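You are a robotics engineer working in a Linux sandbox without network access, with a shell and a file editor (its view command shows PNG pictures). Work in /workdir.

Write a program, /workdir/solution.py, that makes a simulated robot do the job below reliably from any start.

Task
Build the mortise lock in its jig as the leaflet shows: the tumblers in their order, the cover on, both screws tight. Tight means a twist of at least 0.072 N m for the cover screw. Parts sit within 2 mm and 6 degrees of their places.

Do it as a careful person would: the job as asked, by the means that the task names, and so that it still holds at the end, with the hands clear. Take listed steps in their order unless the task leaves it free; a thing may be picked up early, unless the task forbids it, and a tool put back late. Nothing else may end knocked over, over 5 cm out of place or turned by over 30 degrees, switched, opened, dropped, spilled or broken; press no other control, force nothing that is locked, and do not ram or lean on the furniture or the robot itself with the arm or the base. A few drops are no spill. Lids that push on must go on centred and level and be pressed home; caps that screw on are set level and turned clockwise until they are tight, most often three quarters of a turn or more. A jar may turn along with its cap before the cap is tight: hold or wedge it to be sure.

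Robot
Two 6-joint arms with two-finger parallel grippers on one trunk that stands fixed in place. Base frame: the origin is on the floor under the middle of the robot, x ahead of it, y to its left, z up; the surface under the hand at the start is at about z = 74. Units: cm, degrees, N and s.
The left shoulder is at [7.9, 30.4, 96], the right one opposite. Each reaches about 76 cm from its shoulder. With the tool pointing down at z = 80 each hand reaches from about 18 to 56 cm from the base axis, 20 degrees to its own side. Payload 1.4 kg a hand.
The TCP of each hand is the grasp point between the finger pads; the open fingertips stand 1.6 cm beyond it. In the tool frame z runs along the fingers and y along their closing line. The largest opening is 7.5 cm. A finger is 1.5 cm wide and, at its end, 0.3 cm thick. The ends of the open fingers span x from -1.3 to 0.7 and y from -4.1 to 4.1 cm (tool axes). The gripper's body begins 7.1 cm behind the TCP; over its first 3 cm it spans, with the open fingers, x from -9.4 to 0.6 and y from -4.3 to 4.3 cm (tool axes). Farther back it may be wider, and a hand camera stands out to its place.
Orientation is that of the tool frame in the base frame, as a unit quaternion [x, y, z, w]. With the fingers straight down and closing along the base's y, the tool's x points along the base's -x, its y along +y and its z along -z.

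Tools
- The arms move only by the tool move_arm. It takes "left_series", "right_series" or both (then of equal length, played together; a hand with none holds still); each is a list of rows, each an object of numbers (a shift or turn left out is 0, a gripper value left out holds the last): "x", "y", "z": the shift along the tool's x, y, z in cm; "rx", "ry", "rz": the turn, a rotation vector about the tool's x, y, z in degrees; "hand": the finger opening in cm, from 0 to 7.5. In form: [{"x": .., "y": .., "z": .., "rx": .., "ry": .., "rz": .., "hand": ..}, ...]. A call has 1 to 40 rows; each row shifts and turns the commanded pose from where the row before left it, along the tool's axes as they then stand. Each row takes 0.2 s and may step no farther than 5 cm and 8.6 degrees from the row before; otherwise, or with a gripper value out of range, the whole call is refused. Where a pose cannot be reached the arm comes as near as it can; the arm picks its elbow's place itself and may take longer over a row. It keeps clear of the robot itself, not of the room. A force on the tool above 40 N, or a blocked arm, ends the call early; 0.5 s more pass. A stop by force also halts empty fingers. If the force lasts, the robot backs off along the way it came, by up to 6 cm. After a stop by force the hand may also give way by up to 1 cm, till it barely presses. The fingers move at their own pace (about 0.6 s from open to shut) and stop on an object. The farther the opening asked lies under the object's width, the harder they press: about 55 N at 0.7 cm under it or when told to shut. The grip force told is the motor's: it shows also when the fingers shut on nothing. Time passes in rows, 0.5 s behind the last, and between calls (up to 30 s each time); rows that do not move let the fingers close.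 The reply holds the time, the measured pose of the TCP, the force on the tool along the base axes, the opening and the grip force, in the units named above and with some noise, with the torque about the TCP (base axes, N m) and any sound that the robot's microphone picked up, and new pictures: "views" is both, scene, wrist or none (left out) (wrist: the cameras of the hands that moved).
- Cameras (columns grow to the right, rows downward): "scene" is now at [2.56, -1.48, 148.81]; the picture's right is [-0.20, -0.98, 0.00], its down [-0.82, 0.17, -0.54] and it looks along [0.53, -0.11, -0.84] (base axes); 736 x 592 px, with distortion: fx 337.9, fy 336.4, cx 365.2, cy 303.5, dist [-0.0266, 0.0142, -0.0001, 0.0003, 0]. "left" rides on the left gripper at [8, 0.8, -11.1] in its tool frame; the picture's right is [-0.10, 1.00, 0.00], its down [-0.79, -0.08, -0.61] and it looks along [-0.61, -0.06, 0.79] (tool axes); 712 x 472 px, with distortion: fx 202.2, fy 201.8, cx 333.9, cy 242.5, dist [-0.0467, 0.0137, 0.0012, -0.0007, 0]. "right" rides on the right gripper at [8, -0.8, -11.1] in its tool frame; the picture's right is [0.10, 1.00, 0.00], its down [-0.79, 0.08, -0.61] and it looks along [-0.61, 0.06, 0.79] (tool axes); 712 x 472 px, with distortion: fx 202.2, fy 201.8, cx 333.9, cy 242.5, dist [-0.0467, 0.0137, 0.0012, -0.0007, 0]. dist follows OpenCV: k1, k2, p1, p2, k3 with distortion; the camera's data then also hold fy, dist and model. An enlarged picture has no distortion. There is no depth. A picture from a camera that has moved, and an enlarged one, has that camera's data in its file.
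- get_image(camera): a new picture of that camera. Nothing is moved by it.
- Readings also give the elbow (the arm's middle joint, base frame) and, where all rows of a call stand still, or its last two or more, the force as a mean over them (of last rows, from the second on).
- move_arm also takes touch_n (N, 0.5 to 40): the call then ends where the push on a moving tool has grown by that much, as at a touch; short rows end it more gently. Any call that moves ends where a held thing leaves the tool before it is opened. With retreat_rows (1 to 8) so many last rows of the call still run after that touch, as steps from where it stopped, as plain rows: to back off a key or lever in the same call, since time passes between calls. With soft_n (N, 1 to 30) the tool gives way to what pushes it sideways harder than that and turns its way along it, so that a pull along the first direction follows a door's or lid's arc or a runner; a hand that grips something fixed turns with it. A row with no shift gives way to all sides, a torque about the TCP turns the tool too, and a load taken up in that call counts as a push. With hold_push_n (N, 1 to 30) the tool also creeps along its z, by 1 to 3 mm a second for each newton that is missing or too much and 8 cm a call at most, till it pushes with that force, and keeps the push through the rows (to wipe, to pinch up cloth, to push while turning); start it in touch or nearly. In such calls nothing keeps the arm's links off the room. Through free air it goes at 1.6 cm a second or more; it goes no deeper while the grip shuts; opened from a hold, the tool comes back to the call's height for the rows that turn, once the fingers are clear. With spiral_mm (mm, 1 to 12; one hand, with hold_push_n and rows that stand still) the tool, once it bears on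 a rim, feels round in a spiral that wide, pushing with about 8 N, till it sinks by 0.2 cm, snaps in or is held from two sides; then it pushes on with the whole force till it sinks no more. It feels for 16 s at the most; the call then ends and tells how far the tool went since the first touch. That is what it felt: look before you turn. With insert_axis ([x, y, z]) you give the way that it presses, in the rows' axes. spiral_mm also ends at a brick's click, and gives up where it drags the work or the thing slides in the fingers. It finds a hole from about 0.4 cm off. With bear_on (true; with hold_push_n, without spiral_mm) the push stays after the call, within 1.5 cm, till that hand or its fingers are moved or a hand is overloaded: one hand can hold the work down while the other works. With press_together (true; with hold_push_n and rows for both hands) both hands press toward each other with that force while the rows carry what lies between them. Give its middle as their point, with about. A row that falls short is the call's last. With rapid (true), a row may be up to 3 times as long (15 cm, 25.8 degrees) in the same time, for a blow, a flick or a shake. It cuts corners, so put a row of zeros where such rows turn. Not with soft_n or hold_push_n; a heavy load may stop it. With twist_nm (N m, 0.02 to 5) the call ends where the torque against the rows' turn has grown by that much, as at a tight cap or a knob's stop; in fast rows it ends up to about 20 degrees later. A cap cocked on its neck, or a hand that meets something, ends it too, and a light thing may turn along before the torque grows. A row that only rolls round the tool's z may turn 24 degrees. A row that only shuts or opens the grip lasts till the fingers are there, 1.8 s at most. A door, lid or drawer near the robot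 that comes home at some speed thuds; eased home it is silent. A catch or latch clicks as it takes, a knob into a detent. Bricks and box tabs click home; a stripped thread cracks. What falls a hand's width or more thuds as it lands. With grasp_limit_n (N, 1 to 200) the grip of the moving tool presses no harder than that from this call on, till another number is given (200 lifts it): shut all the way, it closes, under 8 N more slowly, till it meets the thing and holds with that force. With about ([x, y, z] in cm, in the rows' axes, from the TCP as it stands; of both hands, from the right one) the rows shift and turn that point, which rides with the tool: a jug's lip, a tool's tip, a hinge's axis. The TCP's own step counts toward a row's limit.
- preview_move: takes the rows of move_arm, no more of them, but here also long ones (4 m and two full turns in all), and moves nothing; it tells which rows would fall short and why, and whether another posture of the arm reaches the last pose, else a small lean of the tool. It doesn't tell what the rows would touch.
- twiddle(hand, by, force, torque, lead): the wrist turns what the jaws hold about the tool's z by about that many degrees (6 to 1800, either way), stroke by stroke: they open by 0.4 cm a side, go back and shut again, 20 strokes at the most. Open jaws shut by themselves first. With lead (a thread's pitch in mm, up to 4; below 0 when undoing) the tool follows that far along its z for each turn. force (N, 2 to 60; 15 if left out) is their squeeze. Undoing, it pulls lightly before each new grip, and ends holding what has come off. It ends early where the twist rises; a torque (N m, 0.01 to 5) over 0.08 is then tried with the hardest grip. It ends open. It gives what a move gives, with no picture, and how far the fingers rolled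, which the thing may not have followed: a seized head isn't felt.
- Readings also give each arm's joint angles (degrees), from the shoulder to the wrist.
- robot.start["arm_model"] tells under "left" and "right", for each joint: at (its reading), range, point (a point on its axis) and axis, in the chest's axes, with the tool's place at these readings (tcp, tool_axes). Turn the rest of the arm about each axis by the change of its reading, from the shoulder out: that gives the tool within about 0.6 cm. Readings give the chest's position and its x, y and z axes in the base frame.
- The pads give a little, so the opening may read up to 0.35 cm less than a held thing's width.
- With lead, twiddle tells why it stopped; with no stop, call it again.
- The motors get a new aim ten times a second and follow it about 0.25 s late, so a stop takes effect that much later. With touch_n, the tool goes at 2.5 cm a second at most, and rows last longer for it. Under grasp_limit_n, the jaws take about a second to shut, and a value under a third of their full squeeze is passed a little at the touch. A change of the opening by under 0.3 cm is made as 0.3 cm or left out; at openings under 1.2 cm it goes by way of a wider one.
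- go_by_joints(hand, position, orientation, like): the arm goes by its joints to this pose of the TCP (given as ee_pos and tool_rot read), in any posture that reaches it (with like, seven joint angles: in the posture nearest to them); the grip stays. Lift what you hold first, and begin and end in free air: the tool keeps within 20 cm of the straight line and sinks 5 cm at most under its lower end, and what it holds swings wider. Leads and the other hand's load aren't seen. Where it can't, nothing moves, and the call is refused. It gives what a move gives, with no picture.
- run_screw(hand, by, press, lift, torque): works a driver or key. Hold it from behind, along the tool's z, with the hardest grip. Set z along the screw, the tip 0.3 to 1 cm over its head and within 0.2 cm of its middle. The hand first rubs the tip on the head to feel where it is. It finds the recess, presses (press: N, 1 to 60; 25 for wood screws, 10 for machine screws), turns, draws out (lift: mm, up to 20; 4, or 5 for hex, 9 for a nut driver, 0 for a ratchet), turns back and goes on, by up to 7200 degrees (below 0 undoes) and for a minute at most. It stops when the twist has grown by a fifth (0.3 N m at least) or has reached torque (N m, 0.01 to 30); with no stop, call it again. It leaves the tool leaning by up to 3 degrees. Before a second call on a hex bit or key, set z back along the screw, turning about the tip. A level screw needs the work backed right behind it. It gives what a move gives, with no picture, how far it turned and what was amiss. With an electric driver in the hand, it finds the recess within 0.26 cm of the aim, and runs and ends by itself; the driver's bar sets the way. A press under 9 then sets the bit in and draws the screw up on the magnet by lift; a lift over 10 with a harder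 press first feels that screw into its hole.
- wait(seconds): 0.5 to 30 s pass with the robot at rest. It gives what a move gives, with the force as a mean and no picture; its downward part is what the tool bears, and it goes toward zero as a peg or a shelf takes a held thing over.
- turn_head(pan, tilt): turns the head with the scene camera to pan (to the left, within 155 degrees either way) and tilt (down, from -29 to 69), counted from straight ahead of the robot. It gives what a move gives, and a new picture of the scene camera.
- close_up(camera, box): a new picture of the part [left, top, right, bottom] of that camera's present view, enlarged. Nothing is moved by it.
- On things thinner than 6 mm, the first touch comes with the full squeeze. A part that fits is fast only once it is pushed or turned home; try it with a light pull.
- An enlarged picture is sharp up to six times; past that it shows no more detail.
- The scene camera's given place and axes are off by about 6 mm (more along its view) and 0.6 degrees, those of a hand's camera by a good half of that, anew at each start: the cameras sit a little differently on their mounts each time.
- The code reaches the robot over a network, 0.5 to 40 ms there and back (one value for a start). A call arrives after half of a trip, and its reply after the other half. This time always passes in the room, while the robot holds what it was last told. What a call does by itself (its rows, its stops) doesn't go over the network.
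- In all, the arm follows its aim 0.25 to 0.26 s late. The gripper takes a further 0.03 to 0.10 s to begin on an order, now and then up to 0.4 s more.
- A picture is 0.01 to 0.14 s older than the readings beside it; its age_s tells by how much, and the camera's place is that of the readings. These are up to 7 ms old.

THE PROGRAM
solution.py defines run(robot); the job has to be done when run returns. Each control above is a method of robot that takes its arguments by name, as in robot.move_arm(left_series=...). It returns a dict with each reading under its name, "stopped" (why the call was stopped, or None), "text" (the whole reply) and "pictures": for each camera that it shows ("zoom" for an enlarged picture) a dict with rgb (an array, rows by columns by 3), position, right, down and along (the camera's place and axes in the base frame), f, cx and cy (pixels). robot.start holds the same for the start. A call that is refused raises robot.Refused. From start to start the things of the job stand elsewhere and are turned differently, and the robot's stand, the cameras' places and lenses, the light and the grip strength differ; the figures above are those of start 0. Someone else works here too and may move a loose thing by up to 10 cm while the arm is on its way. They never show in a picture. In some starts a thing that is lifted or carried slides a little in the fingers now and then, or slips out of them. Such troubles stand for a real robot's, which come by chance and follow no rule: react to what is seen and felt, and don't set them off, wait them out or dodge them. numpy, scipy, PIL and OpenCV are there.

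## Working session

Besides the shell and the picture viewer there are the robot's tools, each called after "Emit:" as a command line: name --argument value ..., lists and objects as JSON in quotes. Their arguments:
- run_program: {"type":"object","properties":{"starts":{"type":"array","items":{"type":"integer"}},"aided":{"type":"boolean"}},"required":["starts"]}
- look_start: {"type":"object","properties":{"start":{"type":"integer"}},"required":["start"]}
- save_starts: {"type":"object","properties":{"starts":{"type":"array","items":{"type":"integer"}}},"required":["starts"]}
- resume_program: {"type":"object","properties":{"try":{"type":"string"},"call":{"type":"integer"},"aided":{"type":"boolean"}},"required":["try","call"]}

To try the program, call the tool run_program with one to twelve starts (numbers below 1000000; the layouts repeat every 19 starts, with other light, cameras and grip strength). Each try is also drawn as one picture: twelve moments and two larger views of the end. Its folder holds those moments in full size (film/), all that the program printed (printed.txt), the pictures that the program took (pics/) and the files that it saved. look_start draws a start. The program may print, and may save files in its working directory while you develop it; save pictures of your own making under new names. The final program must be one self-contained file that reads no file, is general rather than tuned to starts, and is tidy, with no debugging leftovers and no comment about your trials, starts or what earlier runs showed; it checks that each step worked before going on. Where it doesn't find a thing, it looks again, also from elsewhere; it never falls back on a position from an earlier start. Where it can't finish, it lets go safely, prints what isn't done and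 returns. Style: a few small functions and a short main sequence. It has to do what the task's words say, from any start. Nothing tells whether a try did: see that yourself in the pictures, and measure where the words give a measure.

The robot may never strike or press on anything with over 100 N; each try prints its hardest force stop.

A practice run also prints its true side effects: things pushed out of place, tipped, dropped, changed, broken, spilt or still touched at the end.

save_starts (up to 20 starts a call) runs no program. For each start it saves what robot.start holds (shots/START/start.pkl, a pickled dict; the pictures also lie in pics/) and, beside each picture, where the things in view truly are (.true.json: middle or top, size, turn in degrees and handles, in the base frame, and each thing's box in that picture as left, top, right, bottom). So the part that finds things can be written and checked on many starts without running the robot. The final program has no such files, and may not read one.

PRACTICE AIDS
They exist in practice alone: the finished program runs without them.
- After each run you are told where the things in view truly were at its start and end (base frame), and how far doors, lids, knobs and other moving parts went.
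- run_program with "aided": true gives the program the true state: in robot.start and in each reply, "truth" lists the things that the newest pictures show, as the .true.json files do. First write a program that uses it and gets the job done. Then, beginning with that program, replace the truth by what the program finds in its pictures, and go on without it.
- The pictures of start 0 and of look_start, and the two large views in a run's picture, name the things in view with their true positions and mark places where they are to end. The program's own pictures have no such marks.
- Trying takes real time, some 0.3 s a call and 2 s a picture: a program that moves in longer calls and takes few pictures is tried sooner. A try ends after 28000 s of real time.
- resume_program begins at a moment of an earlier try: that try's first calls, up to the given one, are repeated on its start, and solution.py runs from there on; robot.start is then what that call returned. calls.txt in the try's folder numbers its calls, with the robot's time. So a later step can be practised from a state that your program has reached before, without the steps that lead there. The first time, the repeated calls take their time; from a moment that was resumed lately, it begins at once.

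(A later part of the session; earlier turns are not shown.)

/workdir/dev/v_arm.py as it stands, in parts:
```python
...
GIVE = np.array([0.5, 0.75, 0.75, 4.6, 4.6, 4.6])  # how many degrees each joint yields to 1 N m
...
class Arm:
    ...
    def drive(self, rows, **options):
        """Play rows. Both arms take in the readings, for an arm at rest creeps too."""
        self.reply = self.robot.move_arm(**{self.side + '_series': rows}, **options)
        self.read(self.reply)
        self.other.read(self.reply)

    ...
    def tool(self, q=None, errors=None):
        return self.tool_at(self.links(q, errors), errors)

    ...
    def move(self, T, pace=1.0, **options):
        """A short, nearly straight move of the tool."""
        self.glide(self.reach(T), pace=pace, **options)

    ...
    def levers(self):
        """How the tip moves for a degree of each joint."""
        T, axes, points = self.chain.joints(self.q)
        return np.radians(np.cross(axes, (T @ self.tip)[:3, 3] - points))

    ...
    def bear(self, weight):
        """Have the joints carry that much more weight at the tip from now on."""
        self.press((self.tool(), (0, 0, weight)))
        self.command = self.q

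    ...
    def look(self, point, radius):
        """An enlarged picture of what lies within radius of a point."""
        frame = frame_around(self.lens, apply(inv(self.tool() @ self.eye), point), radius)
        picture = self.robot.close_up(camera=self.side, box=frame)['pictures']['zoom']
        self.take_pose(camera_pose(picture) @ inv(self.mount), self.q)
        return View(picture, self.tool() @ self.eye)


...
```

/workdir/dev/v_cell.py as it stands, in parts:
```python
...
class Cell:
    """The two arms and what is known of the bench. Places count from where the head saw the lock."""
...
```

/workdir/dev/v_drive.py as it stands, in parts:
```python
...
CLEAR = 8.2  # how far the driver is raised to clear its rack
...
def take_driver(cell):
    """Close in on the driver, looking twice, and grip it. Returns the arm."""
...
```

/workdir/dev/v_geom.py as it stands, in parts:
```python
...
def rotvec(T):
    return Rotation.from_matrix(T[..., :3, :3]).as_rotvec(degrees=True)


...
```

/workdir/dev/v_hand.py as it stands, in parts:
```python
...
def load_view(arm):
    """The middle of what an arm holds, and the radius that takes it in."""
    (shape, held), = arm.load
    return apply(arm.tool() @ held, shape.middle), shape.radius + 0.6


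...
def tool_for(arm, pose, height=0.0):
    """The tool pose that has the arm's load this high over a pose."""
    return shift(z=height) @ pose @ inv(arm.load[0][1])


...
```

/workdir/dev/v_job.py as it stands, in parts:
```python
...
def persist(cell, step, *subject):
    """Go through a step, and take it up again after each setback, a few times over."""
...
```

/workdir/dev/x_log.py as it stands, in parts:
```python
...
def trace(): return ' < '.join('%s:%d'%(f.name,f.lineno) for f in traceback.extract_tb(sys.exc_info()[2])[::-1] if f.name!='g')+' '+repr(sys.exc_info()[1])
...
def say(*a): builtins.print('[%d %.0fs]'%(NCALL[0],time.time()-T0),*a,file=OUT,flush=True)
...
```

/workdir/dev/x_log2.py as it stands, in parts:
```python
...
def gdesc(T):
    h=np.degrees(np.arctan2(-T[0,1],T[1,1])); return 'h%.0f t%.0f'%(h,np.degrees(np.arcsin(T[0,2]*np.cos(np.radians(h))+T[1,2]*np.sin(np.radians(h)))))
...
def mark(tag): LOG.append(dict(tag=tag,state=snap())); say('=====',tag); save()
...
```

```bash
cd /workdir/dev; cat v_hand.py
```

```text
# ---------------------------------------------------------------- picking up

HOVER = 3.5  # how high above a grasp the hand arrives and leaves
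LEANS = [np.eye(4)] + [turn(z=a) @ turn(x=lean) @ turn(z=-a) for lean in (10, 20) for a in range(0, 360, 45)]
LEANS += [turn(z=-10), turn(z=10)]


def ease(cell, arm, part, poses, G, widths):
    """How roomy and easy grasps on a part at these poses are for the arm; -inf where they won't do."""
    ground = carry(poses, part.shape.points)[..., 2].min(initial=np.inf) - part.raised
    layout = (poses @ G).shape[:-2]
    tools, widths = (poses @ G).reshape(-1, 4, 4), np.broadcast_to(widths, layout).ravel()
    q, merit, i = np.full((len(tools), 6), np.nan), np.full(len(tools), -np.inf), tools[:, 2, 2] < (0.1 if part.shape is DRIVER else -0.25)
    if i.any():
        q[i] = arm.joints_for(tools[i])
    i = np.flatnonzero(np.isfinite(q).all(1))
    if len(i):
        high = arm.joints_for(shift(z=max(HOVER, part.entry + 1.2)) @ tools[i], q[i])
        balls, obstacles = arm.balls(q[i], widths[i], False), cell.obstacles(part, ground)
        thin = balls[0, :, 3] < 0.5
        fingers, rest = clearance(obstacles, balls[:, thin], 0.35), clearance(obstacles, balls[:, ~thin], 2.5)
        strain = sum((1 - np.minimum(p - arm.chain.low, arm.chain.high - p) / 12).clip(0).sum(1) for p in (q[i], high))
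        strain += (75 - q[i, 2]).clip(0) / 12  # a stretched arm lands less surely
        merit[i] = np.where((fingers > -0.06) & (rest > 0) & np.isfinite(strain), 5 * fingers + 0.8 * rest - strain - 2 * tools[i, 2, 2], -np.inf)
    return merit.reshape(layout)


def ease_of_taking(cell, arm, part):
    """ease for each grasp of a part where it lies: more if the hand already hovers over it, less if its like has failed."""
    G, widths, ranks = part.grasps

    def like(other):
        return np.abs(as_six(inv(other) @ G) / np.repeat([4, 14], 3)).max(1) < 1
    leaning = 0.6 * like(inv(part.pose) @ shift(z=-HOVER) @ arm.tool()) - 1.2 * sum(map(like, part.flops))
    blind = cell.behind_stand(part.middle, shift(z=HOVER) @ part.pose @ G @ arm.eye)
    return ease(cell, arm, part, part.pose, G, widths + part.opening) - 0.5 * ranks + leaning - 10 * blind


def ease_of_seating(cell, arm, part):
    """ease for each grasp of a part at the seat that suits it best."""
    G, widths, ranks = part.grasps
    merit, i = np.full(len(G), -np.inf), ranks < SPARE
    merit[i] = ease(cell, arm, part, cell.seats(part)[:, None], G[i], widths[i] + 0.4).max(0)
    return merit


def choose_grasp(cell, part, goals, least=-np.inf, spare=False):
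    """The best arm, grasp, width and goal for taking a part from where it lies to a goal of at least that ease; or None."""
    G, widths, ranks = part.grasps
    best, plan = -np.inf, None
    for arm in cell.arms:
        here = np.where((spare | (ranks < SPARE)) & ((goals[0] @ G)[:, 2, 2] < -0.4), ease_of_taking(cell, arm, part), -np.inf)
        i = np.argsort(-here)[:min(np.isfinite(here).sum(), 4000 // len(goals))]
        there = ease(cell, arm, part, goals[:, None], G[i], widths[i] + 0.4) if len(i) else here[:1]
        merit = np.where(there > least, there + here[i], -np.inf) if len(i) else there
        if merit.max() > best:
            goal, k = np.unravel_index(merit.argmax(), merit.shape)
            best, plan = merit.max(), (arm, G[i[k]], widths[i[k]], goals[goal])
    return plan


def free_places(cell, part, down):
    """Poses in which a part would lie on the bare mat with that direction down, in no order."""
    low, high = part.shape.corners.min(0), part.shape.corners.max(0)
    footprint = np.array([(*p, 0) for p in product(*np.linspace(low, high, 7).T[:2], (low[2], high[2]))])
    bare = cv2.distanceTransform(cv2.medianBlur(cell.top.colours['mat'].astype(np.uint8), 3), cv2.DIST_L2, 3)
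    attitudes = np.array([lying(part.shape, turn(z=yaw) @ standing_on(down / norm(down)), 0, 0, TABLE) for yaw in range(0, 360, 20)])
    poses = np.vstack([shift(x, y) @ attitudes for x, y in product(range(24, 60, 3), range(-66, 56, 3))])
    poses = np.random.default_rng(len(part.flops)).permutation(poses)[:4000]
    spots = carry(poses, footprint)
    pixels = cell.top.pixels(spots[..., :3]).clip(0, cell.top.size - 1).astype(int)
    even = bare[pixels[..., 1], pixels[..., 0]].min(1) > 2.2 * cell.top.scale(cell.lock[:3, 3])
    return poses[even][clearance(cell.things(but=part), spots[even], 4.0) > 3]


def choose_stopover(cell, part, places, worths):
    """Like choose_grasp, with a place from which the part can best be taken on; worths rates each arm's grasps for that."""
    G, widths, _ = part.grasps
    places = places[:400]
    onward = np.full(len(places), -np.inf)
    for arm, worth in zip(cell.arms, worths):
        if np.isfinite(worth).any() and len(places):
            i = np.random.default_rng(0).choice(np.flatnonzero(np.isfinite(worth)), (len(places), 10))
            onward = np.maximum(onward, (worth[i] + ease(cell, arm, part, places[:, None], G[i], widths[i] + part.opening)).max(1))
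    order = np.argsort(-onward)[:np.isfinite(onward).sum()]
    return next(filter(None, (choose_grasp(cell, part, places[order[k:k + 15]], spare=True) for k in range(0, len(order), 15))), None)


def choose_relay(cell, part, least=-np.inf):
    """A move to a place on the bench from which the part can be taken to a seat with at least that ease."""
    eases = np.array([ease_of_seating(cell, arm, part) for arm in cell.arms])
    worths = np.where(eases > least + 0.2, 2 * eases - part.grasps[2], -np.inf)
    return choose_stopover(cell, part, free_places(cell, part, part.bases[0]), worths)


def choose_righting(cell, part):
    """A move that lets a part that has tumbled tip onto a better base, or else brings it to where that can be done."""
    G, now = part.grasps[0], -part.pose[2, :3]
    better = [base for base in part.bases if base[2] < now[2] - 0.5 and base @ now > -0.5]
    for lean, base in product((0.25, 0.5), better):
        places = free_places(cell, part, base + lean * now)[:60]
        plan = len(places) and choose_grasp(cell, part, places, spare=True)
        if plan:
            return plan
    fitting = np.any([G[:, :3, 2] @ (base + now) > 0.96 * norm(base + now) for base in better + [now] * (not better)], 0)
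    return choose_stopover(cell, part, free_places(cell, part, now), [np.where(fitting, 0, -np.inf)] * 2)


def choose_move(cell, part):
    """The next move that brings a part towards a seat. A detour over the bench is worth it for an easier hold there."""
    if not part.upright:
        return choose_righting(cell, part)
    best = max(ease_of_seating(cell, arm, part).max() for arm in cell.arms)
    for least in best - 1.7, best - 3.2, -np.inf:
        plan = choose_grasp(cell, part, cell.seats(part), least) or choose_relay(cell, part, least)
        if plan:
            return plan


def refine(views, shape, T, frame, slack, blockers, reach=0.3, turns=(np.eye(4),)):
    """A shape's pose near T, or near a turn of it, that fits the views best; and how well it does."""
    M, quality = locate(views, [(shape, T)], frame, slack, blockers, reach, turns, 6)
    return M @ T, quality


def best_guess(views, shape, guesses, slack, blockers, turns, least):
    """Of the poses refined from several guesses, the one that accounts for the most edges; None if it fits less well than least."""
    def merit(T, quality):
        return (quality - 0.45) * sum(len(visible_edges(view, [(shape, T)], blockers)[0]) for view in views)
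    fits = [refine(views, shape, T, shift(*apply(T, shape.middle)), slack, blockers, turns=turns) for T in guesses]
    T, quality = max(fits, default=(None, 0), key=lambda f: merit(*f))
    return T if quality > least else None


def guess_by_colour(cell, view, part, point, radius, level):
    """The few likeliest poses of a part within radius of a point in a hand camera's view."""
    (x, y, _), r = point, radius + 2
    top = overhead([view], x - r, x + r, y - r, y + r, np.clip(150 / radius, 14, 35))
    masks = {name: mask & top.rgb.any(2) for name, mask in top.colours.items()}
    others = [*cell.arms[0].hand()[:2], *cell.arms[1].hand()[:2], *cell.things(but=part), *cell.rests * (part.shape is SCREW)]
    masks = without(top, masks, [(LOCK, cell.lock)], fade=not cell.over_lock(point))
    masks = without(top, masks, [(shape, T) for shape, T in others if shape is not LOCK and norm(T[:2, 3] - point[:2]) < r + 60])
    found = sightings(top, masks, part, level, part.tumbled)
    if not part.tumbled and not (found and found[0][0] > SURE):
        found = sightings(top, masks, part, level, True)
    say('  guesses',['%.2f'%f[0] for f in found[:5]]) # DEBUG
    return [T for score, T in found[:4] if score > max(found[0][0] - 0.2, LIKELY)]


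def grounded(cell, view, shape, T):
    """A lying shape's pose, moved along the line of sight till it rests on the mat or on a board."""
    middle = apply(T, shape.middle)
    x, y = cell.top.pixels(middle).astype(int).clip(20)
    level = TABLE if cell.top.colours['mat'][y - 20:y + 20, x - 20:x + 20].sum() > 600 else BOARD
    return shift(*view.on_level(view.pixels(middle), middle[2] + level - apply(T, shape.corners)[:, 2].min()) - middle) @ T


def spot_on_bench(cell, arm, part, point, reach):
    """A part's pose within reach of a point on the bench, or None. The longer it is sought, the less well it need fit."""
    view = arm.look(point, part.shape.radius + reach)
    guesses = guess_by_colour(cell, view, part, point, part.shape.radius + reach, part.level)
    if guesses and part.pose is not None and alike(part.shape, part.pose, guesses[0], 2, 181) and not alike(part.shape, part.pose, guesses[0], 2, 15):
        guesses.append(shift(*apply(guesses[0], part.shape.middle) - part.middle) @ part.pose)
    if part.shape in (SCREW, SPRING):  # the lean and the height of a round thing cannot be told from one side
        guesses = [grounded(cell, view, part.shape, T) for T in guesses[:1]]
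        return best_guess([view], part.looks, guesses, (1, 1, 0.02, 0.5, 0.5, 10), arm.hand(), LEANS[:1], 0.5)
    return best_guess([view], part.shape, guesses, (1, 1, 0.3, 6, 6, 10), arm.hand(), LEANS, max(0.72 - 0.1 * len(part.decoys), 0.5))


def spot_in_lock(cell, arm, part, point, reach):
    """A part's pose within reach of a point in the lock, as both cameras see it, or None."""
    radius, level = part.shape.radius + reach, cell.lock[2, 3] + (1.8 if cell.cover.done else 0.5)
    post_observer(cell, arm, arm.q, point + box(-1, 1, -1, 1, 0, 1))
    views, blockers, slack = watch(cell, watchers(arm, part.shape), point, radius), cell.blockers(but=part), (1, 1, 1, 8, 8, 10)
    fallen = lying(part.shape, standing_on(part.bases[0]), *point[:2], level)
    guesses = [cell.seats(part)[0], refine(views, part.looks, fallen, shift(*point), slack, blockers, reach, turned()[::2])[0],
               *[part.pose] * (part.pose is not None), *guess_by_colour(cell, views[0], part, point, radius, level)]
    T = best_guess(views, part.shape, guesses, slack, blockers, LEANS, 0.5)
    if T is not None and cell.over_lock(apply(T, part.shape.middle)) and -0.4 < apply(T, part.shape.middle)[2] - level < 2.8:
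        return T


def spot(cell, arm, part, point, reach):
    """Look for a part within reach of a point. Notes its pose, and tells whether it is there."""
    T = (spot_in_lock if cell.over_lock(point) else spot_on_bench)(cell, arm, part, point, reach)
    if T is not None:
        part.pose = T
        part.tumbled |= not part.upright
        note_if_seated(cell, part)
    return T is not None


def look_down_on(cell, point):
    """Bring the nearer hand's camera over a point; returns its arm, or None if there is no room."""
    arm = cell.arms[int(point[1] < 0)]
    q = viewpoints(cell, arm, point, (20, 26), 2.0, arm.other.body(arm.other.parked))
    if len(q):
        sights = (arm.tool(q) @ arm.eye)[:, :3, 3] - point
        travel(cell, arm, q[np.argmin(np.linalg.norm(sights[:, :2], axis=1))], hand=7.5)
        return arm


def search_for(cell, part):
    """Look for a part with the head, then all over the bench with the hands."""
    take_stock(cell)
    for point in np.array([*[cell.lock[:3, 3]] * (part.origin is not None), *product((21, 40, 58), range(-55, 46, 20), [BOARD])]):
        arm = part.pose is None and look_down_on(cell, point)
        if arm:
            spot(cell, arm, part, point, 11)
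    if part.pose is None:
        raise Setback('the %s is not to be seen' % part.name)


def approach(cell, part, choose):
    """Bring a hand over a loose part, looking until the plan that choose makes for it is settled. Returns that plan."""
    plan, planned_for, seen, trouble = None, None, False, 'cannot be made out'
    for looks in range(5):
        if looks < 2 or not plan or not alike(part.shape, planned_for, part.pose, 1, 10):
            plan, planned_for = choose(cell, part), part.pose
        if plan:
            arm, G, width, _ = plan
            hover = shift(z=HOVER) @ part.pose @ G
            if seen and alike(PALM, hover, arm.tool(), 4, 20):
                return plan
            travel(cell, arm, arm.joints_for(hover), hand=min(width + 4, 7.5))
        else:
            arm = not seen and look_down_on(cell, part.middle)
        seen = arm and any(spot(cell, arm, part, part.middle, reach) for reach in (2.5, 11))
        if part.done:
            return None
        if not seen:
            trouble = 'is not where it was' if arm else 'cannot be reached'
            break
    part.decoys, part.pose = part.decoys + [part.pose], None
    raise Setback('the %s %s' % (part.name, trouble))


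def feel_for_screw(arm, part, G):
    """Touch the ground beside a screw, and put the screw on that level along the line on which it was seen."""
    head = apply(part.pose, [0, 0, 1.56])
    sight = head - (arm.tool() @ arm.eye)[:3, 3]
    arm.move(shift(z=1.0) @ part.pose @ G)
    arm.press(sink=1.9)
    ground = min(apply(T, shape.corners)[:, 2].min() for shape, T in arm.hand()[:2]) - 0.05
    say('  ground',ground,head[2]) # DEBUG
    part.pose = shift(*sight * (ground + 0.42 - head[2]) / sight[2]) @ part.pose
    arm.move(shift(z=1.6) @ part.pose @ G)


def grasp(cell, arm, part, G, width, goal):
    """Close on a part from above and lift it. A screw that is caught askew is only good for laying down elsewhere."""
    depth = 0.05
    if part.shape is SCREW and not cell.over_lock(part.middle):
        feel_for_screw(arm, part, G)
        depth = -0.25
    arm.move(shift(z=1.6) @ part.pose @ G, hand=width + part.opening)
    arm.settle(shift(z=1.4) @ part.pose @ G, 0.1, 0.3)
    for _ in range(3):
        arm.move(shift(z=depth) @ part.pose @ G)
        if depth - 0.14 < (arm.tool() - part.pose @ G)[2, 3] < 0.19:
            break
    say('  at grasp',((arm.tool()-part.pose@G)@PINCH)[:3,3]) # DEBUG
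    arm.grip(0, part.squeeze)
    square = arm.width > max(width - 0.4, 0.15)
    if arm.width > width + 0.2 or not (square or part.shape is SCREW and arm.width > 0.2):
        part.flops, part.decoys = part.flops + [G], part.decoys + [part.pose]
        arm.grip(max(width, arm.width) + part.opening)
        arm.lift(HOVER)
        raise Setback('the fingers did not close on the %s' % part.name)
    arm.load, part.origin, part.goal = [(part.shape, inv(G))], part.pose, goal if square else None
    part.pose, part.level = None, TABLE + 0.25
    arm.lift(HOVER)
    if square:
        check_load(cell, arm, part, [arm.look(*load_view(arm))], turns=(0, -10, 10))


def load_view(arm):
    """The middle of what an arm holds, and the radius that takes it in."""
    (shape, held), = arm.load
    return apply(arm.tool() @ held, shape.middle), shape.radius + 0.6


def check_load(cell, arm, part, views, turns=(0,), slack=(0.15, 0.05, 0.15, 2, 5, 3)):
    """Note how the part now sits in the fingers, and return its pose."""
    tool = arm.tool()
    leans = [turn(*tool[:3, 1] * angle) for angle in turns]
    blockers = [(shape, T) for shape, T in cell.blockers() if shape is not part.shape or T is part.pose]
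    T, quality = refine(views, part.shape, tool @ arm.load[0][1], tool @ PINCH, slack, blockers, 0.4, leans)
    if quality < 0.4 or arm.width < 0.2:
        raise Setback('the %s is not in the fingers' % part.name)
    arm.load = [(part.shape, inv(tool) @ T)]
    return T


# ---------------------------------------------------------------- putting in

def tool_for(arm, pose, height=0.0):
    """The tool pose that has the arm's load this high over a pose."""
    return shift(z=height) @ pose @ inv(arm.load[0][1])


def post_observer(cell, arm, q, marks, eye=None):
    """Bring the other camera to where it sees these points past the arm at q, from another side than eye or the arm's own."""
    other, point, body = arm.other, marks.mean(0), arm.body(q)
    options = viewpoints(cell, other, point, (17, 21, 26, 32, 39), 1.0, body + arm.body())
    eyes = (other.tool(options) @ other.eye)[:, :3, 3]
    sights, own = eyes - point, ((arm.tool(q) @ arm.eye)[:3, 3] if eye is None else eye) - point
    seen = np.mean([~np.any([shape.hides(apply(inv(T), eyes), apply(inv(T), mark)) for shape, T in body[:7] + cell.things()], 0)
                    for mark in marks], 0)
    distance = np.linalg.norm(sights, axis=1)
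    worth = seen * np.linalg.norm(np.cross(sights, own), axis=1) * (0.3 + (sights[:, 2] / distance).clip(0, 0.65)) / distance ** 1.7
    for goal in options[np.argsort(-worth * np.where((options == other.q).all(1), 1.25, 1))]:
        if (goal == other.q).all():
            return
        stops = route(cell, other, goal, arm.body())
        if stops is not None:
            return other.glide(*stops, hand=7.5)
    raise Setback('the %s camera finds no place to watch from' % other.side)


def watch(cell, arms, point, radius):
    """What these arms' cameras see of a place in the lock."""
    views = []
    for arm in arms:
        view, quality = view_of_lock(cell, arm, point, max(radius, 3.8))
        if quality < 0.5:
            view, quality = view_of_lock(cell, arm, point, max(radius, 6), 2.5)
        if quality < 0.45:
            raise Setback('the %s camera has lost the lock' % arm.side)
        arm.nudge(view.pose @ inv(arm.eye))
        views.append(view)
    return views


def watchers(arm, shape):
    """The arms whose cameras see both the lock and a thing at this arm's hand; the cover hides the lock from its own."""
    return [arm.other] if shape is COVER else [arm, arm.other]


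def sight_load(cell, arm, part):
    return check_load(cell, arm, part, watch(cell, watchers(arm, part.shape), *load_view(arm)))


def seated(part, T, seat, height, angle, share=1.0):
    """Whether a part at T is over its seat, within this height of it, this angle and this share of its blur."""
    miss = apply(T, part.shape.middle) - apply(seat, part.shape.middle)
    return norm(miss[:2]) < share * part.blur and -0.45 < miss[2] < height and norm(rotvec(T @ inv(seat))) < angle


def note_if_seated(cell, part):
    """Count a part that lies loose as done if its pose is that of its seat. A screw may still lean in its hole."""
    seat = min(cell.seats(part), key=lambda T: norm(rotvec(inv(T) @ part.pose)))
    if part.shape is SCREW:
        tip, head = apply(inv(seat) @ part.pose, [(0, 0, 0), RECESS])
        done = norm(tip[:2]) < 0.3 and norm(head[:2]) < 0.5 and -0.5 < tip[2] < 0.5
    else:
        done = seated(part, part.pose, seat, 0.22, 12 if part.shape is SPRING else 5.5)
    say('  noted',done,as_six(inv(seat)@part.pose)) # DEBUG
    if done:
        part.pose, part.done = seat, True


def try_entry(cell, arm, part, seat):
    """One go at lining the held part up and pressing it in; where it hangs or lies off centre, it is pushed on sideways."""
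    if clearance(cell.obstacles(part), arm.balls(arm.reach(tool_for(arm, seat, part.drop)), loaded=False)) < -0.12:
        part.goal = None
        raise Setback('the %s sits badly in the fingers' % part.name)
    arm.settle(tool_for(arm, seat, part.entry), 0.15, 0.2, above=0.35)
    sight_load(cell, arm, part)
    arm.settle(tool_for(arm, seat, part.entry), 0.07, 0.17, above=0.35, tries=8)
    sink, height, aside = (arm.tool() - tool_for(arm, seat, part.entry - 0.05))[2, 3], part.entry, np.zeros(2)
    for _ in range(5):
        arm.press((tool_for(arm, seat, max(height - 0.6, 0)), (*aside, -1)), (tool_for(arm, seat), (*aside, -part.push)), sink=sink)
        T = sight_load(cell, arm, part)
        down, miss = seated(part, T, seat, part.drop, 10), (T - seat)[:3, 3]
        if down and seated(part, T, seat, part.drop, 10, 0.6) or norm(miss[:2]) > 0.2 * part.push:
            break
        way = -0.23 * part.push * miss[:2] / max(norm(miss[:2]), 0.07)
        sink, height, aside = 0, miss[2], way + aside * (aside @ way > 0)
    if not down:
        arm.move(tool_for(arm, seat, part.entry + 1.0))
    return down


def let_go(arm, part, opening):
    arm.follow([arm.q])
    arm.grip(arm.width + opening)
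    part.pose, part.goal, arm.load = arm.tool() @ arm.load[0][1], None, []
    arm.lift(HOVER)


def put_down(cell, arm, part, place):
    travel(cell, arm, arm.joints_for(tool_for(arm, place, HOVER), spare=3))
    arm.move(tool_for(arm, place, 0.5))
    arm.press((tool_for(arm, place), (0, 0, -1)), sink=0.7)
    let_go(arm, part, part.opening)
    part.level = apply(place, part.shape.corners)[:, 2].min()


def set_aside(cell, arm, part):
    """Lay the held part on a near free place, on its base or just as it hangs; a plate goes back to where it came from."""
    held = arm.load[0][1]
    part.flops.append(inv(held))
    choices = [free_places(cell, part, down) for down in (part.bases[0], -(arm.tool() @ held)[2, :3])]
    for places in [part.origin[None]] * (part.raised > 0 and not cell.over_lock(part.origin[:3, 3])) + choices:
        merit = ease(cell, arm, part, places, inv(held), arm.width + 0.4) - np.linalg.norm((places - arm.tool())[:, :3, 3], axis=1) / 20
        if np.isfinite(merit).any():
            return put_down(cell, arm, part, places[np.argmax(merit)])
    put_down(cell, arm, part, part.origin)


def put_in(cell, arm, part, seat):
    """Line the held part up over its seat under both cameras, lower it in, let go and check that it sits."""
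    high, low = (arm.joints_for(tool_for(arm, seat, part.entry + h), spare=3) for h in (2.5, 0.3))
    travel(cell, arm, high)
    marks = part.shape.corners[np.linspace(0, len(part.shape.corners) - 1, 12).astype(int)]
    post_observer(cell, arm, low, np.vstack([apply(shift(z=h) @ seat, marks) for h in (0.1, part.entry + 0.3)]))
    sight_load(cell, arm, part)
    if not any(try_entry(cell, arm, part, seat) for _ in range(5)):
        part.goal = None
        raise Setback('the %s does not go in' % part.name)
    let_go(arm, part, 0.6)
    views = watch(cell, watchers(arm, part.shape), part.middle, part.shape.radius + 0.6)
    slack = (0.03, 0.2, 0.2, 0.5, 2, 3) if part.shape is SPRING else (0.2, 0.2, 0.2, 3, 3, 5)
    T, quality = refine(views, part.shape, seat, seat @ shift(*part.shape.middle), slack, cell.blockers(but=part))
    if quality > 0.4:
        part.pose = T
        note_if_seated(cell, part)
    if not part.done and not spot(cell, arm, part, part.middle, 2.5):
        part.pose = None
    if not part.done:
        raise Setback('the %s does not sit right' % part.name)
```

```bash
cd /workdir/dev; cat v_cell.py v_kit.py
```

```text
# ---------------------------------------------------------------- the bench and getting about on it

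class Cell:
    """The two arms and what is known of the bench. Places count from where the head saw the lock."""

    def __init__(self, robot):
        self.robot, self.arms, self.parts = robot, (Arm(robot, 'left'), Arm(robot, 'right')), kit()
        self.lock = self.leaflet = self.rack = self.top = None
        self.stand = np.eye(4)
        self.driver = Part('driver', DRIVER, shift(z=15.6), 6.65, driver_grips(), [(0, 0, -1)], opening=3.3)
        self.cover, self.screws, self.rests = self.parts[-3], self.parts[-2:], []
        self.arms[0].other, self.arms[1].other = self.arms[::-1]

    def things(self, but=None):
        """The placed shapes of all that stands on the bench."""
        placed = [(LOCK, self.lock), (LEAFLET, self.leaflet), (RACK, self.rack),
                  *[(p.shape, p.pose) for p in [*self.parts, self.driver] if p is not but]]
        return [(shape, T) for shape, T in placed if T is not None]

    def seats(self, part):
        return self.lock @ part.seat @ part.same

    def over_lock(self, point):
        return (np.abs(apply(inv(self.lock), point)[:2]) < (6, 10)).all()

    def behind_stand(self, point, cameras):
        """For each of some camera poses, whether the robot's own stand hides the surroundings of a point from it."""
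        return STAND.hides(apply(inv(self.stand), cameras[:, :3, 3]), apply(inv(self.stand), point - [1, 0, 0]))

    def obstacles(self, but=None, ground=TABLE):
        return [(STAND, self.stand), (TABLETOP, shift(z=min(ground, BOARD + 0.3))), *self.rests, *self.things(but)]

    def blockers(self, but=None):
        """All that may hide a part from a camera."""
        return [(shape, T) for shape, T in self.things(but) + self.arms[0].body() + self.arms[1].body()
                if but is None or T is not but.pose]


def room(cell, arm, q, others):
    """How clear of the bench's things, and with a wider berth of the other arm's shapes, the arm is at each q."""
    balls, berth = arm.balls(q), max(arm.berth, arm.other.berth)
    return np.minimum(clearance(cell.obstacles(), balls, 4.0), clearance(others, balls, berth + 4) - berth)


def exits(arm, q):
    """Ways out of a posture towards the tucked one, each with its cost and two stops."""
    inward, T = np.array([0, 1, 1, 1, 1, 0]), arm.tool(q)
    backed = arm.joints_for(np.array([shift(z=6) @ T, T @ shift(z=-9)]), q, 4.5)
    return [(cost + share, p, p + share * inward * (TUCKED - p))
            for cost, p, shares in [(0, q, (0, 0.2, 0.5, 1)), *[(0.8, p, (0.3, 1)) for p in backed if np.isfinite(p).all()]]
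            for share in shares]


def route(cell, arm, goal, others):
    """Stops that lead the arm to the goal, drawn in no more than the things in the way call for; or None.

    A load stays over the bench if there is a way for that.
    """
    second_best = None
    for (_, *out), (_, *back) in sorted(product(exits(arm, arm.q), exits(arm, goal)), key=lambda ways: ways[0][0] + ways[1][0]):
        stops = np.array([arm.q, *out, *back[::-1], goal])
        path = np.vstack([np.linspace(p, q, int(np.abs(q - p).max() / 3) + 2) for p, q in zip(stops, stops[1:])])
        tips = arm.tool(path)[:, :3, 3]
        overhang = arm.load and tips[:, 0].min() < min(tips[0, 0], tips[-1, 0], cell.lock[0, 3] - 19) - 1
        if overhang and second_best is not None:
            continue
        balls = arm.balls(path)
        gaps, apart = clearance(cell.obstacles(), balls, 3.0), clearance(others, balls, max(arm.berth, arm.other.berth) + 1.5)
        needed = np.min([gaps[k] - 0.3 + 0.1 * np.linalg.norm(tips - tips[k], axis=1) for k in (0, -1)], 0)
        if (gaps >= np.minimum(needed, 2.5)).all() and apart.min() > min(apart[0], apart[-1]) - 1:
            if not overhang:
                return stops[1:]
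            second_best = stops[1:]
    return second_best


def travel(cell, arm, goal, hand=None):
    """Take the arm to these joint angles; the other arm makes way if it has to."""
    other = arm.other
    if not np.isfinite(goal).all():
        raise Setback('the %s arm cannot reach there' % arm.side)
    stops = route(cell, arm, goal, other.body()) if room(cell, arm, goal, other.body()) > 0 else None
    if stops is None:
        away = route(cell, other, other.parked, arm.body())
        if away is not None:
            other.glide(*away)
        stops = route(cell, arm, goal, other.body())
    if stops is None:
        raise Setback('the %s arm finds no free way' % arm.side)
    arm.glide(*stops, hand=hand)
    if np.abs(arm.q - goal).max() > 3:
        arm.glide(goal)


def park(cell):
    for arm in cell.arms:
        if np.abs(arm.q - arm.parked).max() > 5:
            travel(cell, arm, arm.parked)


def viewpoints(cell, arm, point, distances, margin, others):
    """Joint angles at which the arm is clear of everything and its camera has the point in view beyond the fingers."""
    spots = np.array([apply(arm.eye, d * np.array([u, v, 1]) / norm([u, v, 1]))
                      for u, v, d in product((-0.6, 0, 0.6), (-0.7, -0.35), distances)])
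    T = np.array([tool_pose(point, yaw, tilt) for yaw, tilt in product(range(-150, 151, 20), range(-15, 61, 15))])
    q = arm.joints_for((T[:, None] @ np.array([shift(*-spot) for spot in spots])).reshape(-1, 4, 4))
    q = np.vstack([arm.q, q[np.isfinite(q).all(1)]])
    seen = apply(inv(arm.tool() @ arm.eye), point)
    good = np.r_[abs(seen[0]) < 0.8 * seen[2] and -0.85 < seen[1] / seen[2] < -0.25, np.ones(len(q) - 1, bool)]
    return q[good & (room(cell, arm, q, others) > margin) & ~cell.behind_stand(point, arm.tool(q) @ arm.eye)]


def find_fixtures(cell, masks):
    """Note where the survey shows the lock, which is screwed down, and the leaflet and the driver's rack, which are not."""
    for name, shape in ('lock', LOCK), ('leaflet', LEAFLET_FOOT), ('rack', RACK_BLOCK):
        if name != 'lock' or cell.lock is None:
            found = detect(cell.top, masks, shape, turned(most=60), TABLE, (1, 1, 0.01, 0.05, 0.05, 10))
            if found and found[0][0] > 0.8:
                setattr(cell, name, found[0][1])
        if getattr(cell, name) is None:
            raise Setback('the %s is not to be seen' % name)
    if not any(shape is DRIVER for arm in cell.arms for shape, _ in arm.load):
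        cell.driver.pose = cell.rack @ cell.driver.seat


def take_stock(cell):
    """Survey the bench with the head, and note where the fixtures and the loose parts are: the plain ones first."""
    park(cell)
    top = cell.top = survey(cell.robot)
    masks = on_table(top)
    find_fixtures(cell, masks)
    loose = sorted((p for p in cell.parts if not p.done), key=lambda p: -p.shape.radius)
    for part in loose:
        part.pose = None
    known = [*cell.things(), (OUT_OF_REACH, shift(z=TABLE))]
    for screws, (least, rim) in product((False, True), ((SURE, 8), (SURE, 3), (SURE - 0.15, 8), (LIKELY, 3))):
        free = without(top, masks, known, rim)
        if screws:
            cell.rests = white_rests(top, without(top, masks, known, 8))
            free = without(top, free, cell.rests, 4)
        for part in [p for p in loose if p.pose is None and (p.shape is SCREW) == screws]:
            found = sightings(top, free, part, part.level, part.tumbled or least == LIKELY)
            if found and found[0][0] > least:
                say('  stock',part.name,'%.2f'%found[0][0]) if least<SURE else 0 # DEBUG
                part.pose = found[0][1]
                free, masks = (without(top, m, [(part.shape, part.pose)]) for m in (free, masks))


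def view_of_lock(cell, arm, point, radius, reach=0.0):
    """A picture near the lock whose camera pose is set right by the lock in it, and how well the lock was found."""
    view, lock = arm.look(point, radius), [(LOCK, cell.lock), *[(COVER, cell.cover.pose)] * cell.cover.done]
    blockers = [(shape, T) for shape, T in cell.blockers() if shape not in dict(lock)]
    scope = dict(rolls=range(-6, 7, 2), zooms=np.arange(0.88, 1.13, 0.04)) if reach else {}
    M, quality = locate([view], lock, shift(*point), np.repeat([0.2 + reach / 2, 0.3 + reach], 3), blockers, reach + 0.6,
                        spread=4 + 2 * reach, **scope)
    view.pose = inv(M) @ view.pose
    return view, quality


def find_fingers(arm):
    """Correct the camera's place on the hand by how it sees the open fingers."""
    T = arm.tool()
    view = arm.look(T[:3, 3], 4.5)
    fits = [locate([view], arm.hand()[:2], T, np.full(6, 0.5), (), 1.0, spread=6, zooms=(zoom,)) for zoom in np.arange(0.91, 1.1, 0.03)]
    M, quality = max(fits, key=lambda f: f[1])
    if quality < 0.25:
        raise Setback('the %s camera does not see its fingers' % arm.side)
    arm.eye = inv(M @ T) @ view.pose


def calibrate(cell, arm):
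    """Learn the arm's errors from looks at the lock in postures as unlike as can be."""
    middle, other = cell.lock[:3, 3], arm.other
    q = viewpoints(cell, arm, middle, (23, 28), 3.9, other.body(other.parked))
    q = q[(arm.tool(q) @ arm.eye)[:, 2, 3] > middle[2] + 17]
    apart = -np.abs(q - np.median(q, 0)).sum(1)
    for k in range(9):
        goal = q[np.argmax(apart)]
        apart = np.minimum(apart if k else np.inf, np.linalg.norm((q - goal) * [3, 2, 2, 2, 1.5, 0.7], axis=1))
        travel(cell, arm, goal, hand=6)
        if k == 0:
            find_fingers(arm)
        view, quality = view_of_lock(cell, arm, middle, 12, 2 if arm.fixes else 6)
        if quality > 0.6:
            arm.learn(view.pose @ inv(arm.eye))
        if len(arm.fixes) == 7:
            break
    if len(arm.fixes) < 4:
        raise Setback('the %s camera does not find the lock' % arm.side)
    cell.stand = shift(*np.mean([(inv(undo) - a.chain.pose(q))[:3, 3] for a in cell.arms for q, undo in a.fixes], 0))


# ---------------------------------------------------------------- the parts

ALONG, ACROSS, ANY = (0, 180), (90, 270), range(0, 360, 15)  # headings of the hand on a part
SPARE = 3  # grasps of this rank only serve to move a part about on the bench


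class Part:
    """A part of the lock.

    seat is its pose in the lock, and entry how far above that it first meets what guides it in.
    """

    def __init__(self, name, shape, seat, entry, grips, bases=None, raised=0.0, same=(np.eye(4),), opening=1.0, drop=0.22):
        self.name, self.shape, self.seat, self.entry, self.grips = name, shape, seat, entry, grips
        self.bases, self.same = shape.bases if bases is None else np.array(bases, float), np.array(same)
        self.raised, self.opening, self.drop = raised, opening, drop
        self.level, self.squeeze = TABLE + 0.25 + 1.3 * (raised > 0), 200 if shape.radius > 8 or shape is SCREW else 30
        self.push = 1.2 if shape is SCREW else 3.5  # how hard it is pressed in
        self.blur = 0.5 if shape is SPRING else 0.17 + 0.012 * shape.radius  # how far off its seat it may seem to be
        self.looks = SCREW_GLINT if shape is SCREW else shape
        self.pose = self.origin = self.goal = None
        self.done = self.tight = self.tumbled = False
        self.flops, self.decoys = [], []  # grasps that did not work out, and poses at which it was sought in vain

    @cached_property
    def grasps(self):
        """Tool poses on the part at which the fingers keep clear of the rest of it, their widths, and their ranks."""
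        G, widths, ranks = map(np.array, zip(*self.grips, *spare_grips(self.shape) * (len(self.bases) > 1)))
        free = clearance([(self.shape, np.eye(4))], carry(G, gripper_balls(widths + 0.4)), 0.3) > 0.1
        return G[free], widths[free], ranks[free]

    @property
    def middle(self):
        return apply(self.pose, self.shape.middle)

    @property
    def upright(self):
        return np.argmax(self.bases @ -self.pose[2, :3]) == 0


def grips(*places, first=0):
    """Grasps at places (x, y, height of the fingertips, headings of the hand, width) on a part, ranked in this order."""
    rises = {tilt: 0.3 * np.cos(np.radians(tilt)) + 0.56 * abs(np.sin(np.radians(tilt))) for tilt in range(-60, 61, 6)}
    return [(tool_pose((x, y, tip + rises[tilt]), heading, tilt) @ inv(PINCH), width, rank)
            for rank, (x, y, tip, headings, width) in enumerate(places, first) for heading, tilt in product(headings, rises)]


def spare_grips(shape):
    """Grasps across each piece of a shape, from all round."""
    return [(shift(*(cloud.min(0) + cloud.max(0)) / 2) @ across @ turn(x=flip) @ turn(y=tilt) @ inv(PINCH), width, SPARE)
            for cloud, *_ in shape.clouds for width, across in zip(np.ptp(cloud, axis=0), (turn(z=90), np.eye(4), turn(x=90)))
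            for flip, tilt in product((0, 180), range(0, 360, 12)) if 0.35 < width < 4]


def hub_grips(width, *tips):
    return grips(*[(0, 0, tip, ANY, width) for tip in tips])


def screw_grips():
    """Grasps on a screw's head with its tip towards the hand's camera, and spare ones for a screw that lies."""
    spare = grips((1.3, 0, 0, ALONG, 0.92), (0.9, 0, 0, ACROSS, 1.8), first=SPARE)
    spare += grips((1.1, 0, 0, (25, 155, 205, 335), 1.6), (0.9, 0, 0, (55, 125, 235, 305), 1.9), first=SPARE + 4)
    return [(tool_pose((0, 0, 1.56), 0, tilt) @ shift(0.25, 0, -0.03) @ inv(PINCH), 0.92, 0) for tilt in range(42, 63, 2)] + [
        (turn(y=-80) @ shift(z=-0.03) @ G, width, rank) for G, width, rank in spare]


def driver_grips():
    return [(tool_pose((0, 0, -depth), 0, tilt), 4.2, 0) for depth, tilt in product((3.5, 5), range(0, 91, 3))]


def kit():
    """The parts in the leaflet's order."""
    return [
        Part('switch', SWITCH, shift(-1.2, -7.4), 0.4, grips((0, 0, 0.6, ALONG, 1.0), (0, 0, 0.6, ACROSS, 2.0)), drop=0.32),
        Part('motor', MOTOR, shift(-2.7, 2.2), 0.4, grips((0.1, 0, 0.55, ALONG, 1.8), (0, 0, 0.55, ACROSS, 2.8)), drop=0.32),
        Part('latch', LATCH, shift(-3.1, 5.8), 1.83, grips(*[(x, 0, 0.12, ALONG, 0.69) for x in (1.1, 1.6, 2.1)],
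                                                           (-1.2, 0, 0.3, ALONG, 2.4), (4.6, 0, 0.75, ACROSS, 0.39))),
        Part('spring', SPRING, shift(3.17, 5.8), 1.5, grips((0, 0, 0.42, ALONG, 1.2)), [(0, 0, -1), (1, 0, 0)],
             same=(np.eye(4), turn(z=180)), opening=0.4, drop=0.5),
        Part('follower', FOLLOWER, shift(1, 1.6, -0.35) @ turn(z=2), 0.6, hub_grips(2.27, 1.0, 1.2), drop=0.35),
        Part('cam', CAM, shift(-2.4, -1), 1.6, hub_grips(1.6, 0.7, 0.85)),
        Part('rocker', ROCKER, shift(3.4, -1.2), 1.6, hub_grips(1.49, 0.7, 0.85)),
        Part('deadbolt', DEADBOLT, shift(-3.04, -4.6), 2.25,
             grips((-0.6, 0, 0.8, ALONG, 3.4), (-0.35, 0, 0.8, ALONG, 3.4), (-1.7, 0, 0.55, ACROSS, 3.4))),
        *[Part(name + ' tumbler', tumbler(neck, colour), shift(2.2, -4.6, z), 2.25 - z, grips((-3, 0, -0.12, ALONG, 2.2)),
               [(0, 0, -1)], raised=0.8, drop=min(0.65, 1.38 - z))
          for name, colour, neck, z in (('brass', 'gold', 0.35, 0.3), ('black', 'black', 0, 0.6), ('steel', 'steel', -0.35, 0.9))],
        Part('cover', COVER, shift(z=1.6), 0.65, grips((1, 1.6, 0.4, ANY, 2.68)), [(0, 0, -1)], raised=0.8),
        *[Part(name + ' screw', SCREW, shift(x, y, 1.05), 0.75, screw_grips(), [(0.985, 0, -0.174)], same=turned(), drop=0.45)
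          for name, (x, y) in zip(('left', 'right'), SCREW_HOLES)]]
```

```bash
cd /workdir/dev; cat x30.py; echo ------; cat x38.py; echo -----; cat x_log.py x_log2.py; ls ../runs | tail -12
```

```text
def run(robot):
    cell = Cell(robot)
    try:
        persist(cell, take_stock)
        persist(cell, calibrate, cell.arms[1])
        mark('driver')
        for k in range(2):
            arm = take_driver(cell)
            say('took', gdesc(arm.tool()), arm.q)
            draw_out(cell, arm)
            say('held', as_six(arm.load[0][1]), cell.robot.wait(seconds=0.6)['right_ft_force'])
            put_driver_back(cell, arm)
            say('free', cell.robot.wait(seconds=0.6)['right_ft_force'])
    except Exception: say(trace())
    mark('end')
------


def run(robot):
    cell = resumed(robot,56,'0832r','127')
    arm = cell.arms[1]; driver=cell.driver
    q0=arm.q
    for a in cell.arms: a.read(robot.start); a.command=a.q
    T={e['tag']:e for e in pickle.load(open('/workdir/runs/056_start127/log.pkl','rb'))}['0832r']['fitted'][0][1]
    G=driver.grasps[0]; G=G[np.argmin(np.abs(as_six(inv(arm.tool())@T@G)).sum(1))]
    arm.load, driver.pose, driver.origin = [(DRIVER, inv(G))], None, T
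    def rep(*a):
        say(*a,'q',arm.q,((arm.tool()-tool_for(arm,T))@arm.tip)[:3,3],rotvec(arm.tool()@inv(tool_for(arm,T))),arm.reply['right_ft_force'],arm.reply['right_ft_torque'],arm.reply['clock'])
    try:
        arm.drive([{}]); rep('start')
        for pull in 6.7,8.2,9.7:
            try: arm.bear(pull)
            except Blocked: pass
            rep(pull)
            arm.drive([{}]*3); rep('  then')
    except Exception: say(trace())
    mark('end')
-----


import sys,pickle,time,builtins,traceback
np.set_printoptions(suppress=True,linewidth=200,precision=2)
LOG=[]; CELL=[None]; T0=time.time()
def keep(v,tag,**k):
    LOG.append(dict(tag=tag,f=v.f,centre=v.centre,pose=v.pose,**k)); v.tag=tag
    cv2.imwrite('p_%s.jpg'%tag,v.rgb[...,::-1],[cv2.IMWRITE_JPEG_QUALITY,97])
    return v
def snap():
    c=CELL[0]
    return dict(lock=c.lock,leaflet=c.leaflet,rack=c.rack,rests=[s.corners for s,_ in c.rests],parts=[(p.pose,p.done) for p in c.parts+[c.driver]],
        arms=[dict(q=a.q,command=a.command,width=a.width,errors=a.errors,eye=a.eye,fixes=list(a.fixes),load=[([p.shape for p in c.parts+[c.driver]].index(s),h) for s,h in a.load]) for a in c.arms],calls=NCALL[0])
def restore(c,s,move=True):
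    c.lock,c.leaflet,c.rack=s['lock'],s['leaflet'],s['rack']; c.rests=[(Shape(x),np.eye(4)) for x in s['rests']]
    if c.rack is not None: c.driver.pose=c.rack@c.driver.seat
    for p,(T,d) in zip(c.parts+[c.driver],s['parts']): p.pose,p.done=T,d
    for a,d in zip(c.arms,s['arms']):
        a.q,a.command,a.width,a.errors,a.eye,a.fixes=d['q'],d['command'],d['width'],d['errors'],d['eye'],d['fixes']; a.load=[((c.parts+[c.driver])[i].shape,h) for i,h in d['load']]
    if c.arms[0].fixes: c.stand=shift(*np.mean([(inv(undo)-a.chain.pose(q))[:3,3] for a in c.arms for q,undo in a.fixes],0))
NCALL=[0]
class Counting:
    def __init__(s,r): s.r=r; s.start=r.start; s.Refused=r.Refused
    def __getattr__(s,n):
        f=getattr(s.r,n)
        def g(*a,**k):
            NCALL[0]+=1; out=f(*a,**k)
            if out.get('stopped'): say('  STOPPED',n,out['stopped'])
            return out
        return g
def trace(): return ' < '.join('%s:%d'%(f.name,f.lineno) for f in traceback.extract_tb(sys.exc_info()[2])[::-1] if f.name!='g')+' '+repr(sys.exc_info()[1])
def save():
    pickle.dump(LOG,open('log.pkl','wb'))
OUT=open('log.txt','w')
def say(*a): builtins.print('[%d %.0fs]'%(NCALL[0],time.time()-T0),*a,file=OUT,flush=True)
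_look=Arm.look
def look(self,point,radius):
    return keep(_look(self,point,radius),'%04d%s'%(NCALL[0],self.side[0]),state=snap(),point=point,radius=radius)
Arm.look=look
_survey=survey
def survey(robot): return keep(_survey(robot),'%04dtop'%NCALL[0],state=snap())
_init=Cell.__init__
def init(self,robot):
    _init(self,Counting(robot)); CELL[0]=self
    pickle.dump(dict(robot.start,pictures={k:dict(p,rgb=np.zeros(p['rgb'].shape[:2]+(0,))) for k,p in robot.start['pictures'].items()}),open('start.pkl','wb'))
Cell.__init__=init
_vol=view_of_lock
def view_of_lock(cell,arm,point,radius,*a,**k):
    before=arm.tool()@arm.eye; v,q=_vol(cell,arm,point,radius,*a,**k)
    say('lock',v.tag,'q %.2f'%q,as_six(shift(*-np.array(point))@v.pose@inv(before)@shift(*point))); LOG[-1]['anchored']=v.pose
    return v,q
_ff=find_fingers
def find_fingers(arm):
    e=arm.eye; _ff(arm); say('eye',as_six(arm.eye@inv(e)))


def traced(name,show):
    f=globals()[name]
    def g(*a,**k):
        t=time.time(); out=f(*a,**k)
        try: say(name,*show(out,*a,**k))
        except Exception as e: say(name,'??',repr(e))
        return out
    globals()[name]=g
def tilt_of(T): return np.degrees(np.arccos(np.clip(abs(T[2,2]),0,1)))
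def gdesc(T):
    h=np.degrees(np.arctan2(-T[0,1],T[1,1])); return 'h%.0f t%.0f'%(h,np.degrees(np.arcsin(T[0,2]*np.cos(np.radians(h))+T[1,2]*np.sin(np.radians(h)))))
traced('choose_move',lambda o,c,p,*a,**k:[p.name,None] if o is None else [p.name,o[0].side,'w',o[2],'pick',gdesc(p.pose@o[1]),'place',gdesc(o[3]@o[1]),'e%.0f'%o[0].joints_for(o[3]@o[1])[2]])
def fitted(v,s,T):
    if s is RACK: return 'rack'
    for e in LOG[-4:]:
        if e['tag'] in [x.tag for x in v]: e['fitted']=[([p.shape for p in CELL[0].parts+[CELL[0].driver]].index(SCREW if s is SCREW_GLINT else s),T)]
    return ','.join(x.tag for x in v)
traced('refine',lambda o,v,s,T,*a,**k:[fitted(v,s,o[0]),'q %.2f'%o[1],as_six(shift(*-apply(T,s.middle))@o[0]@inv(T)@shift(*apply(T,s.middle)))])
traced('spot',lambda o,c,a,p,*r:[p.name,o,*([p.middle,'yaw %.0f'%yaw_of(p.pose),'down',-p.pose[2,:3]] if o else [])])
traced('seated',lambda o,p,T,s,*a:[o,len(a)>2 and 'c' or '',as_six(shift(*-apply(s,p.shape.middle))@T@inv(s)@shift(*apply(s,p.shape.middle)))])
traced('post_observer',lambda o,c,a,q,m,*e:[gdesc(a.other.tool()),((a.other.tool()@a.other.eye)[:3,3]-m.mean(0)).round(),'own',((a.tool(q)@a.eye)[:3,3]-m.mean(0)).round()])
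_settle=Arm.settle
def settle(self,T,*a,**k):
    seq=[]; f=self.follow
    def g(path,*b,**kk):
        r=f(path,*b,**kk); seq.append(','.join('%.0f'%x for x in ((self.tool()-T)@self.tip)[:3,3]*100)); return r
    self.follow=g
    try: r=_settle(self,T,*a,**k)
    finally: del self.follow
    say('  settle',' '.join(seq)); return r
Arm.settle=settle
_grip=Arm.grip
def grip(self,w,*a,**k):
    _grip(self,w,*a,**k); say('  grip',round(w,2),self.width,self.reply[self.side+'_gripper_force'])
Arm.grip=grip
def mark(tag): LOG.append(dict(tag=tag,state=snap())); say('=====',tag); save()
def resumed(robot,n,tag,start='*'):
    import glob
    cell=Cell.__new__(Cell); d=glob.glob('/workdir/runs/%03d_start%s'%(n,start))[0]
    class R: start=pickle.load(open(d+'/start.pkl','rb'))
    _init(cell,R); CELL[0]=cell; cell.robot=Counting(robot); pickle.dump(R.start,open('start.pkl','wb'))
    L={e['tag']:e for e in pickle.load(open(d+'/log.pkl','rb'))}; restore(cell,L[tag]['state']); NCALL[0]=L[tag]['state']['calls']
    for a in cell.arms: a.robot=cell.robot
    e=[e for t,e in L.items() if t.endswith('top')][-1]
    cell.top=keep(View(dict(rgb=cv2.imread(d+'/p_%s.jpg'%e['tag'])[...,::-1],f=e['f'],cx=e['centre'][0],cy=e['centre'][1]),e['pose']),e['tag'],state=snap())
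    return cell
056_start128
056_start129
057_start118
058_start118
059_start118
060_start118
061_start118
062_start127
063_start127
064_start127
065_start127
066_start127
```

```bash
cd /workdir/dev; cat > x39.py <<'EOF'


def run(robot):
    cell = Cell(robot)
    try:
        persist(cell, take_stock)
        persist(cell, calibrate, cell.arms[1])
        mark('driver')
        arm = take_driver(cell); driver=cell.driver; T=driver.origin
        say('took', gdesc(arm.tool()), arm.q, T[:3,3])
        mark('took')
        def rep(*a):
            say(*a,((arm.tool()-tool_for(arm,T))@arm.tip)[:3,3],rotvec(arm.tool()@inv(tool_for(arm,T))),arm.reply['right_ft_force'],arm.reply['right_ft_torque'],arm.reply['clock'])
        lev=arm.levers(); say('cm/N', (GIVE*np.degrees(lev[:,2])/100)@lev, GIVE*np.degrees(lev[:,2])/100)
        try: arm.bear(4.6)
        except Blocked: pass
        rep('bear')
        for k in range(14):
            height = (arm.tool() - tool_for(arm, T))[2, 3]
            if height>7.6: break
            try: arm.move(tool_for(arm, T, min(height + 0.8 + height / 5, CLEAR + 0.2)))
            except Blocked: pass
            rep('step')
        for k in range(3):
            arm.drive([{}]*3); rep('rest', arm.reply['stopped'])
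        arm.look(*load_view(arm))
    except Exception: say(trace())
    mark('end')
EOF
./m x_log x_log2 x39
```

```text
(no output)
```

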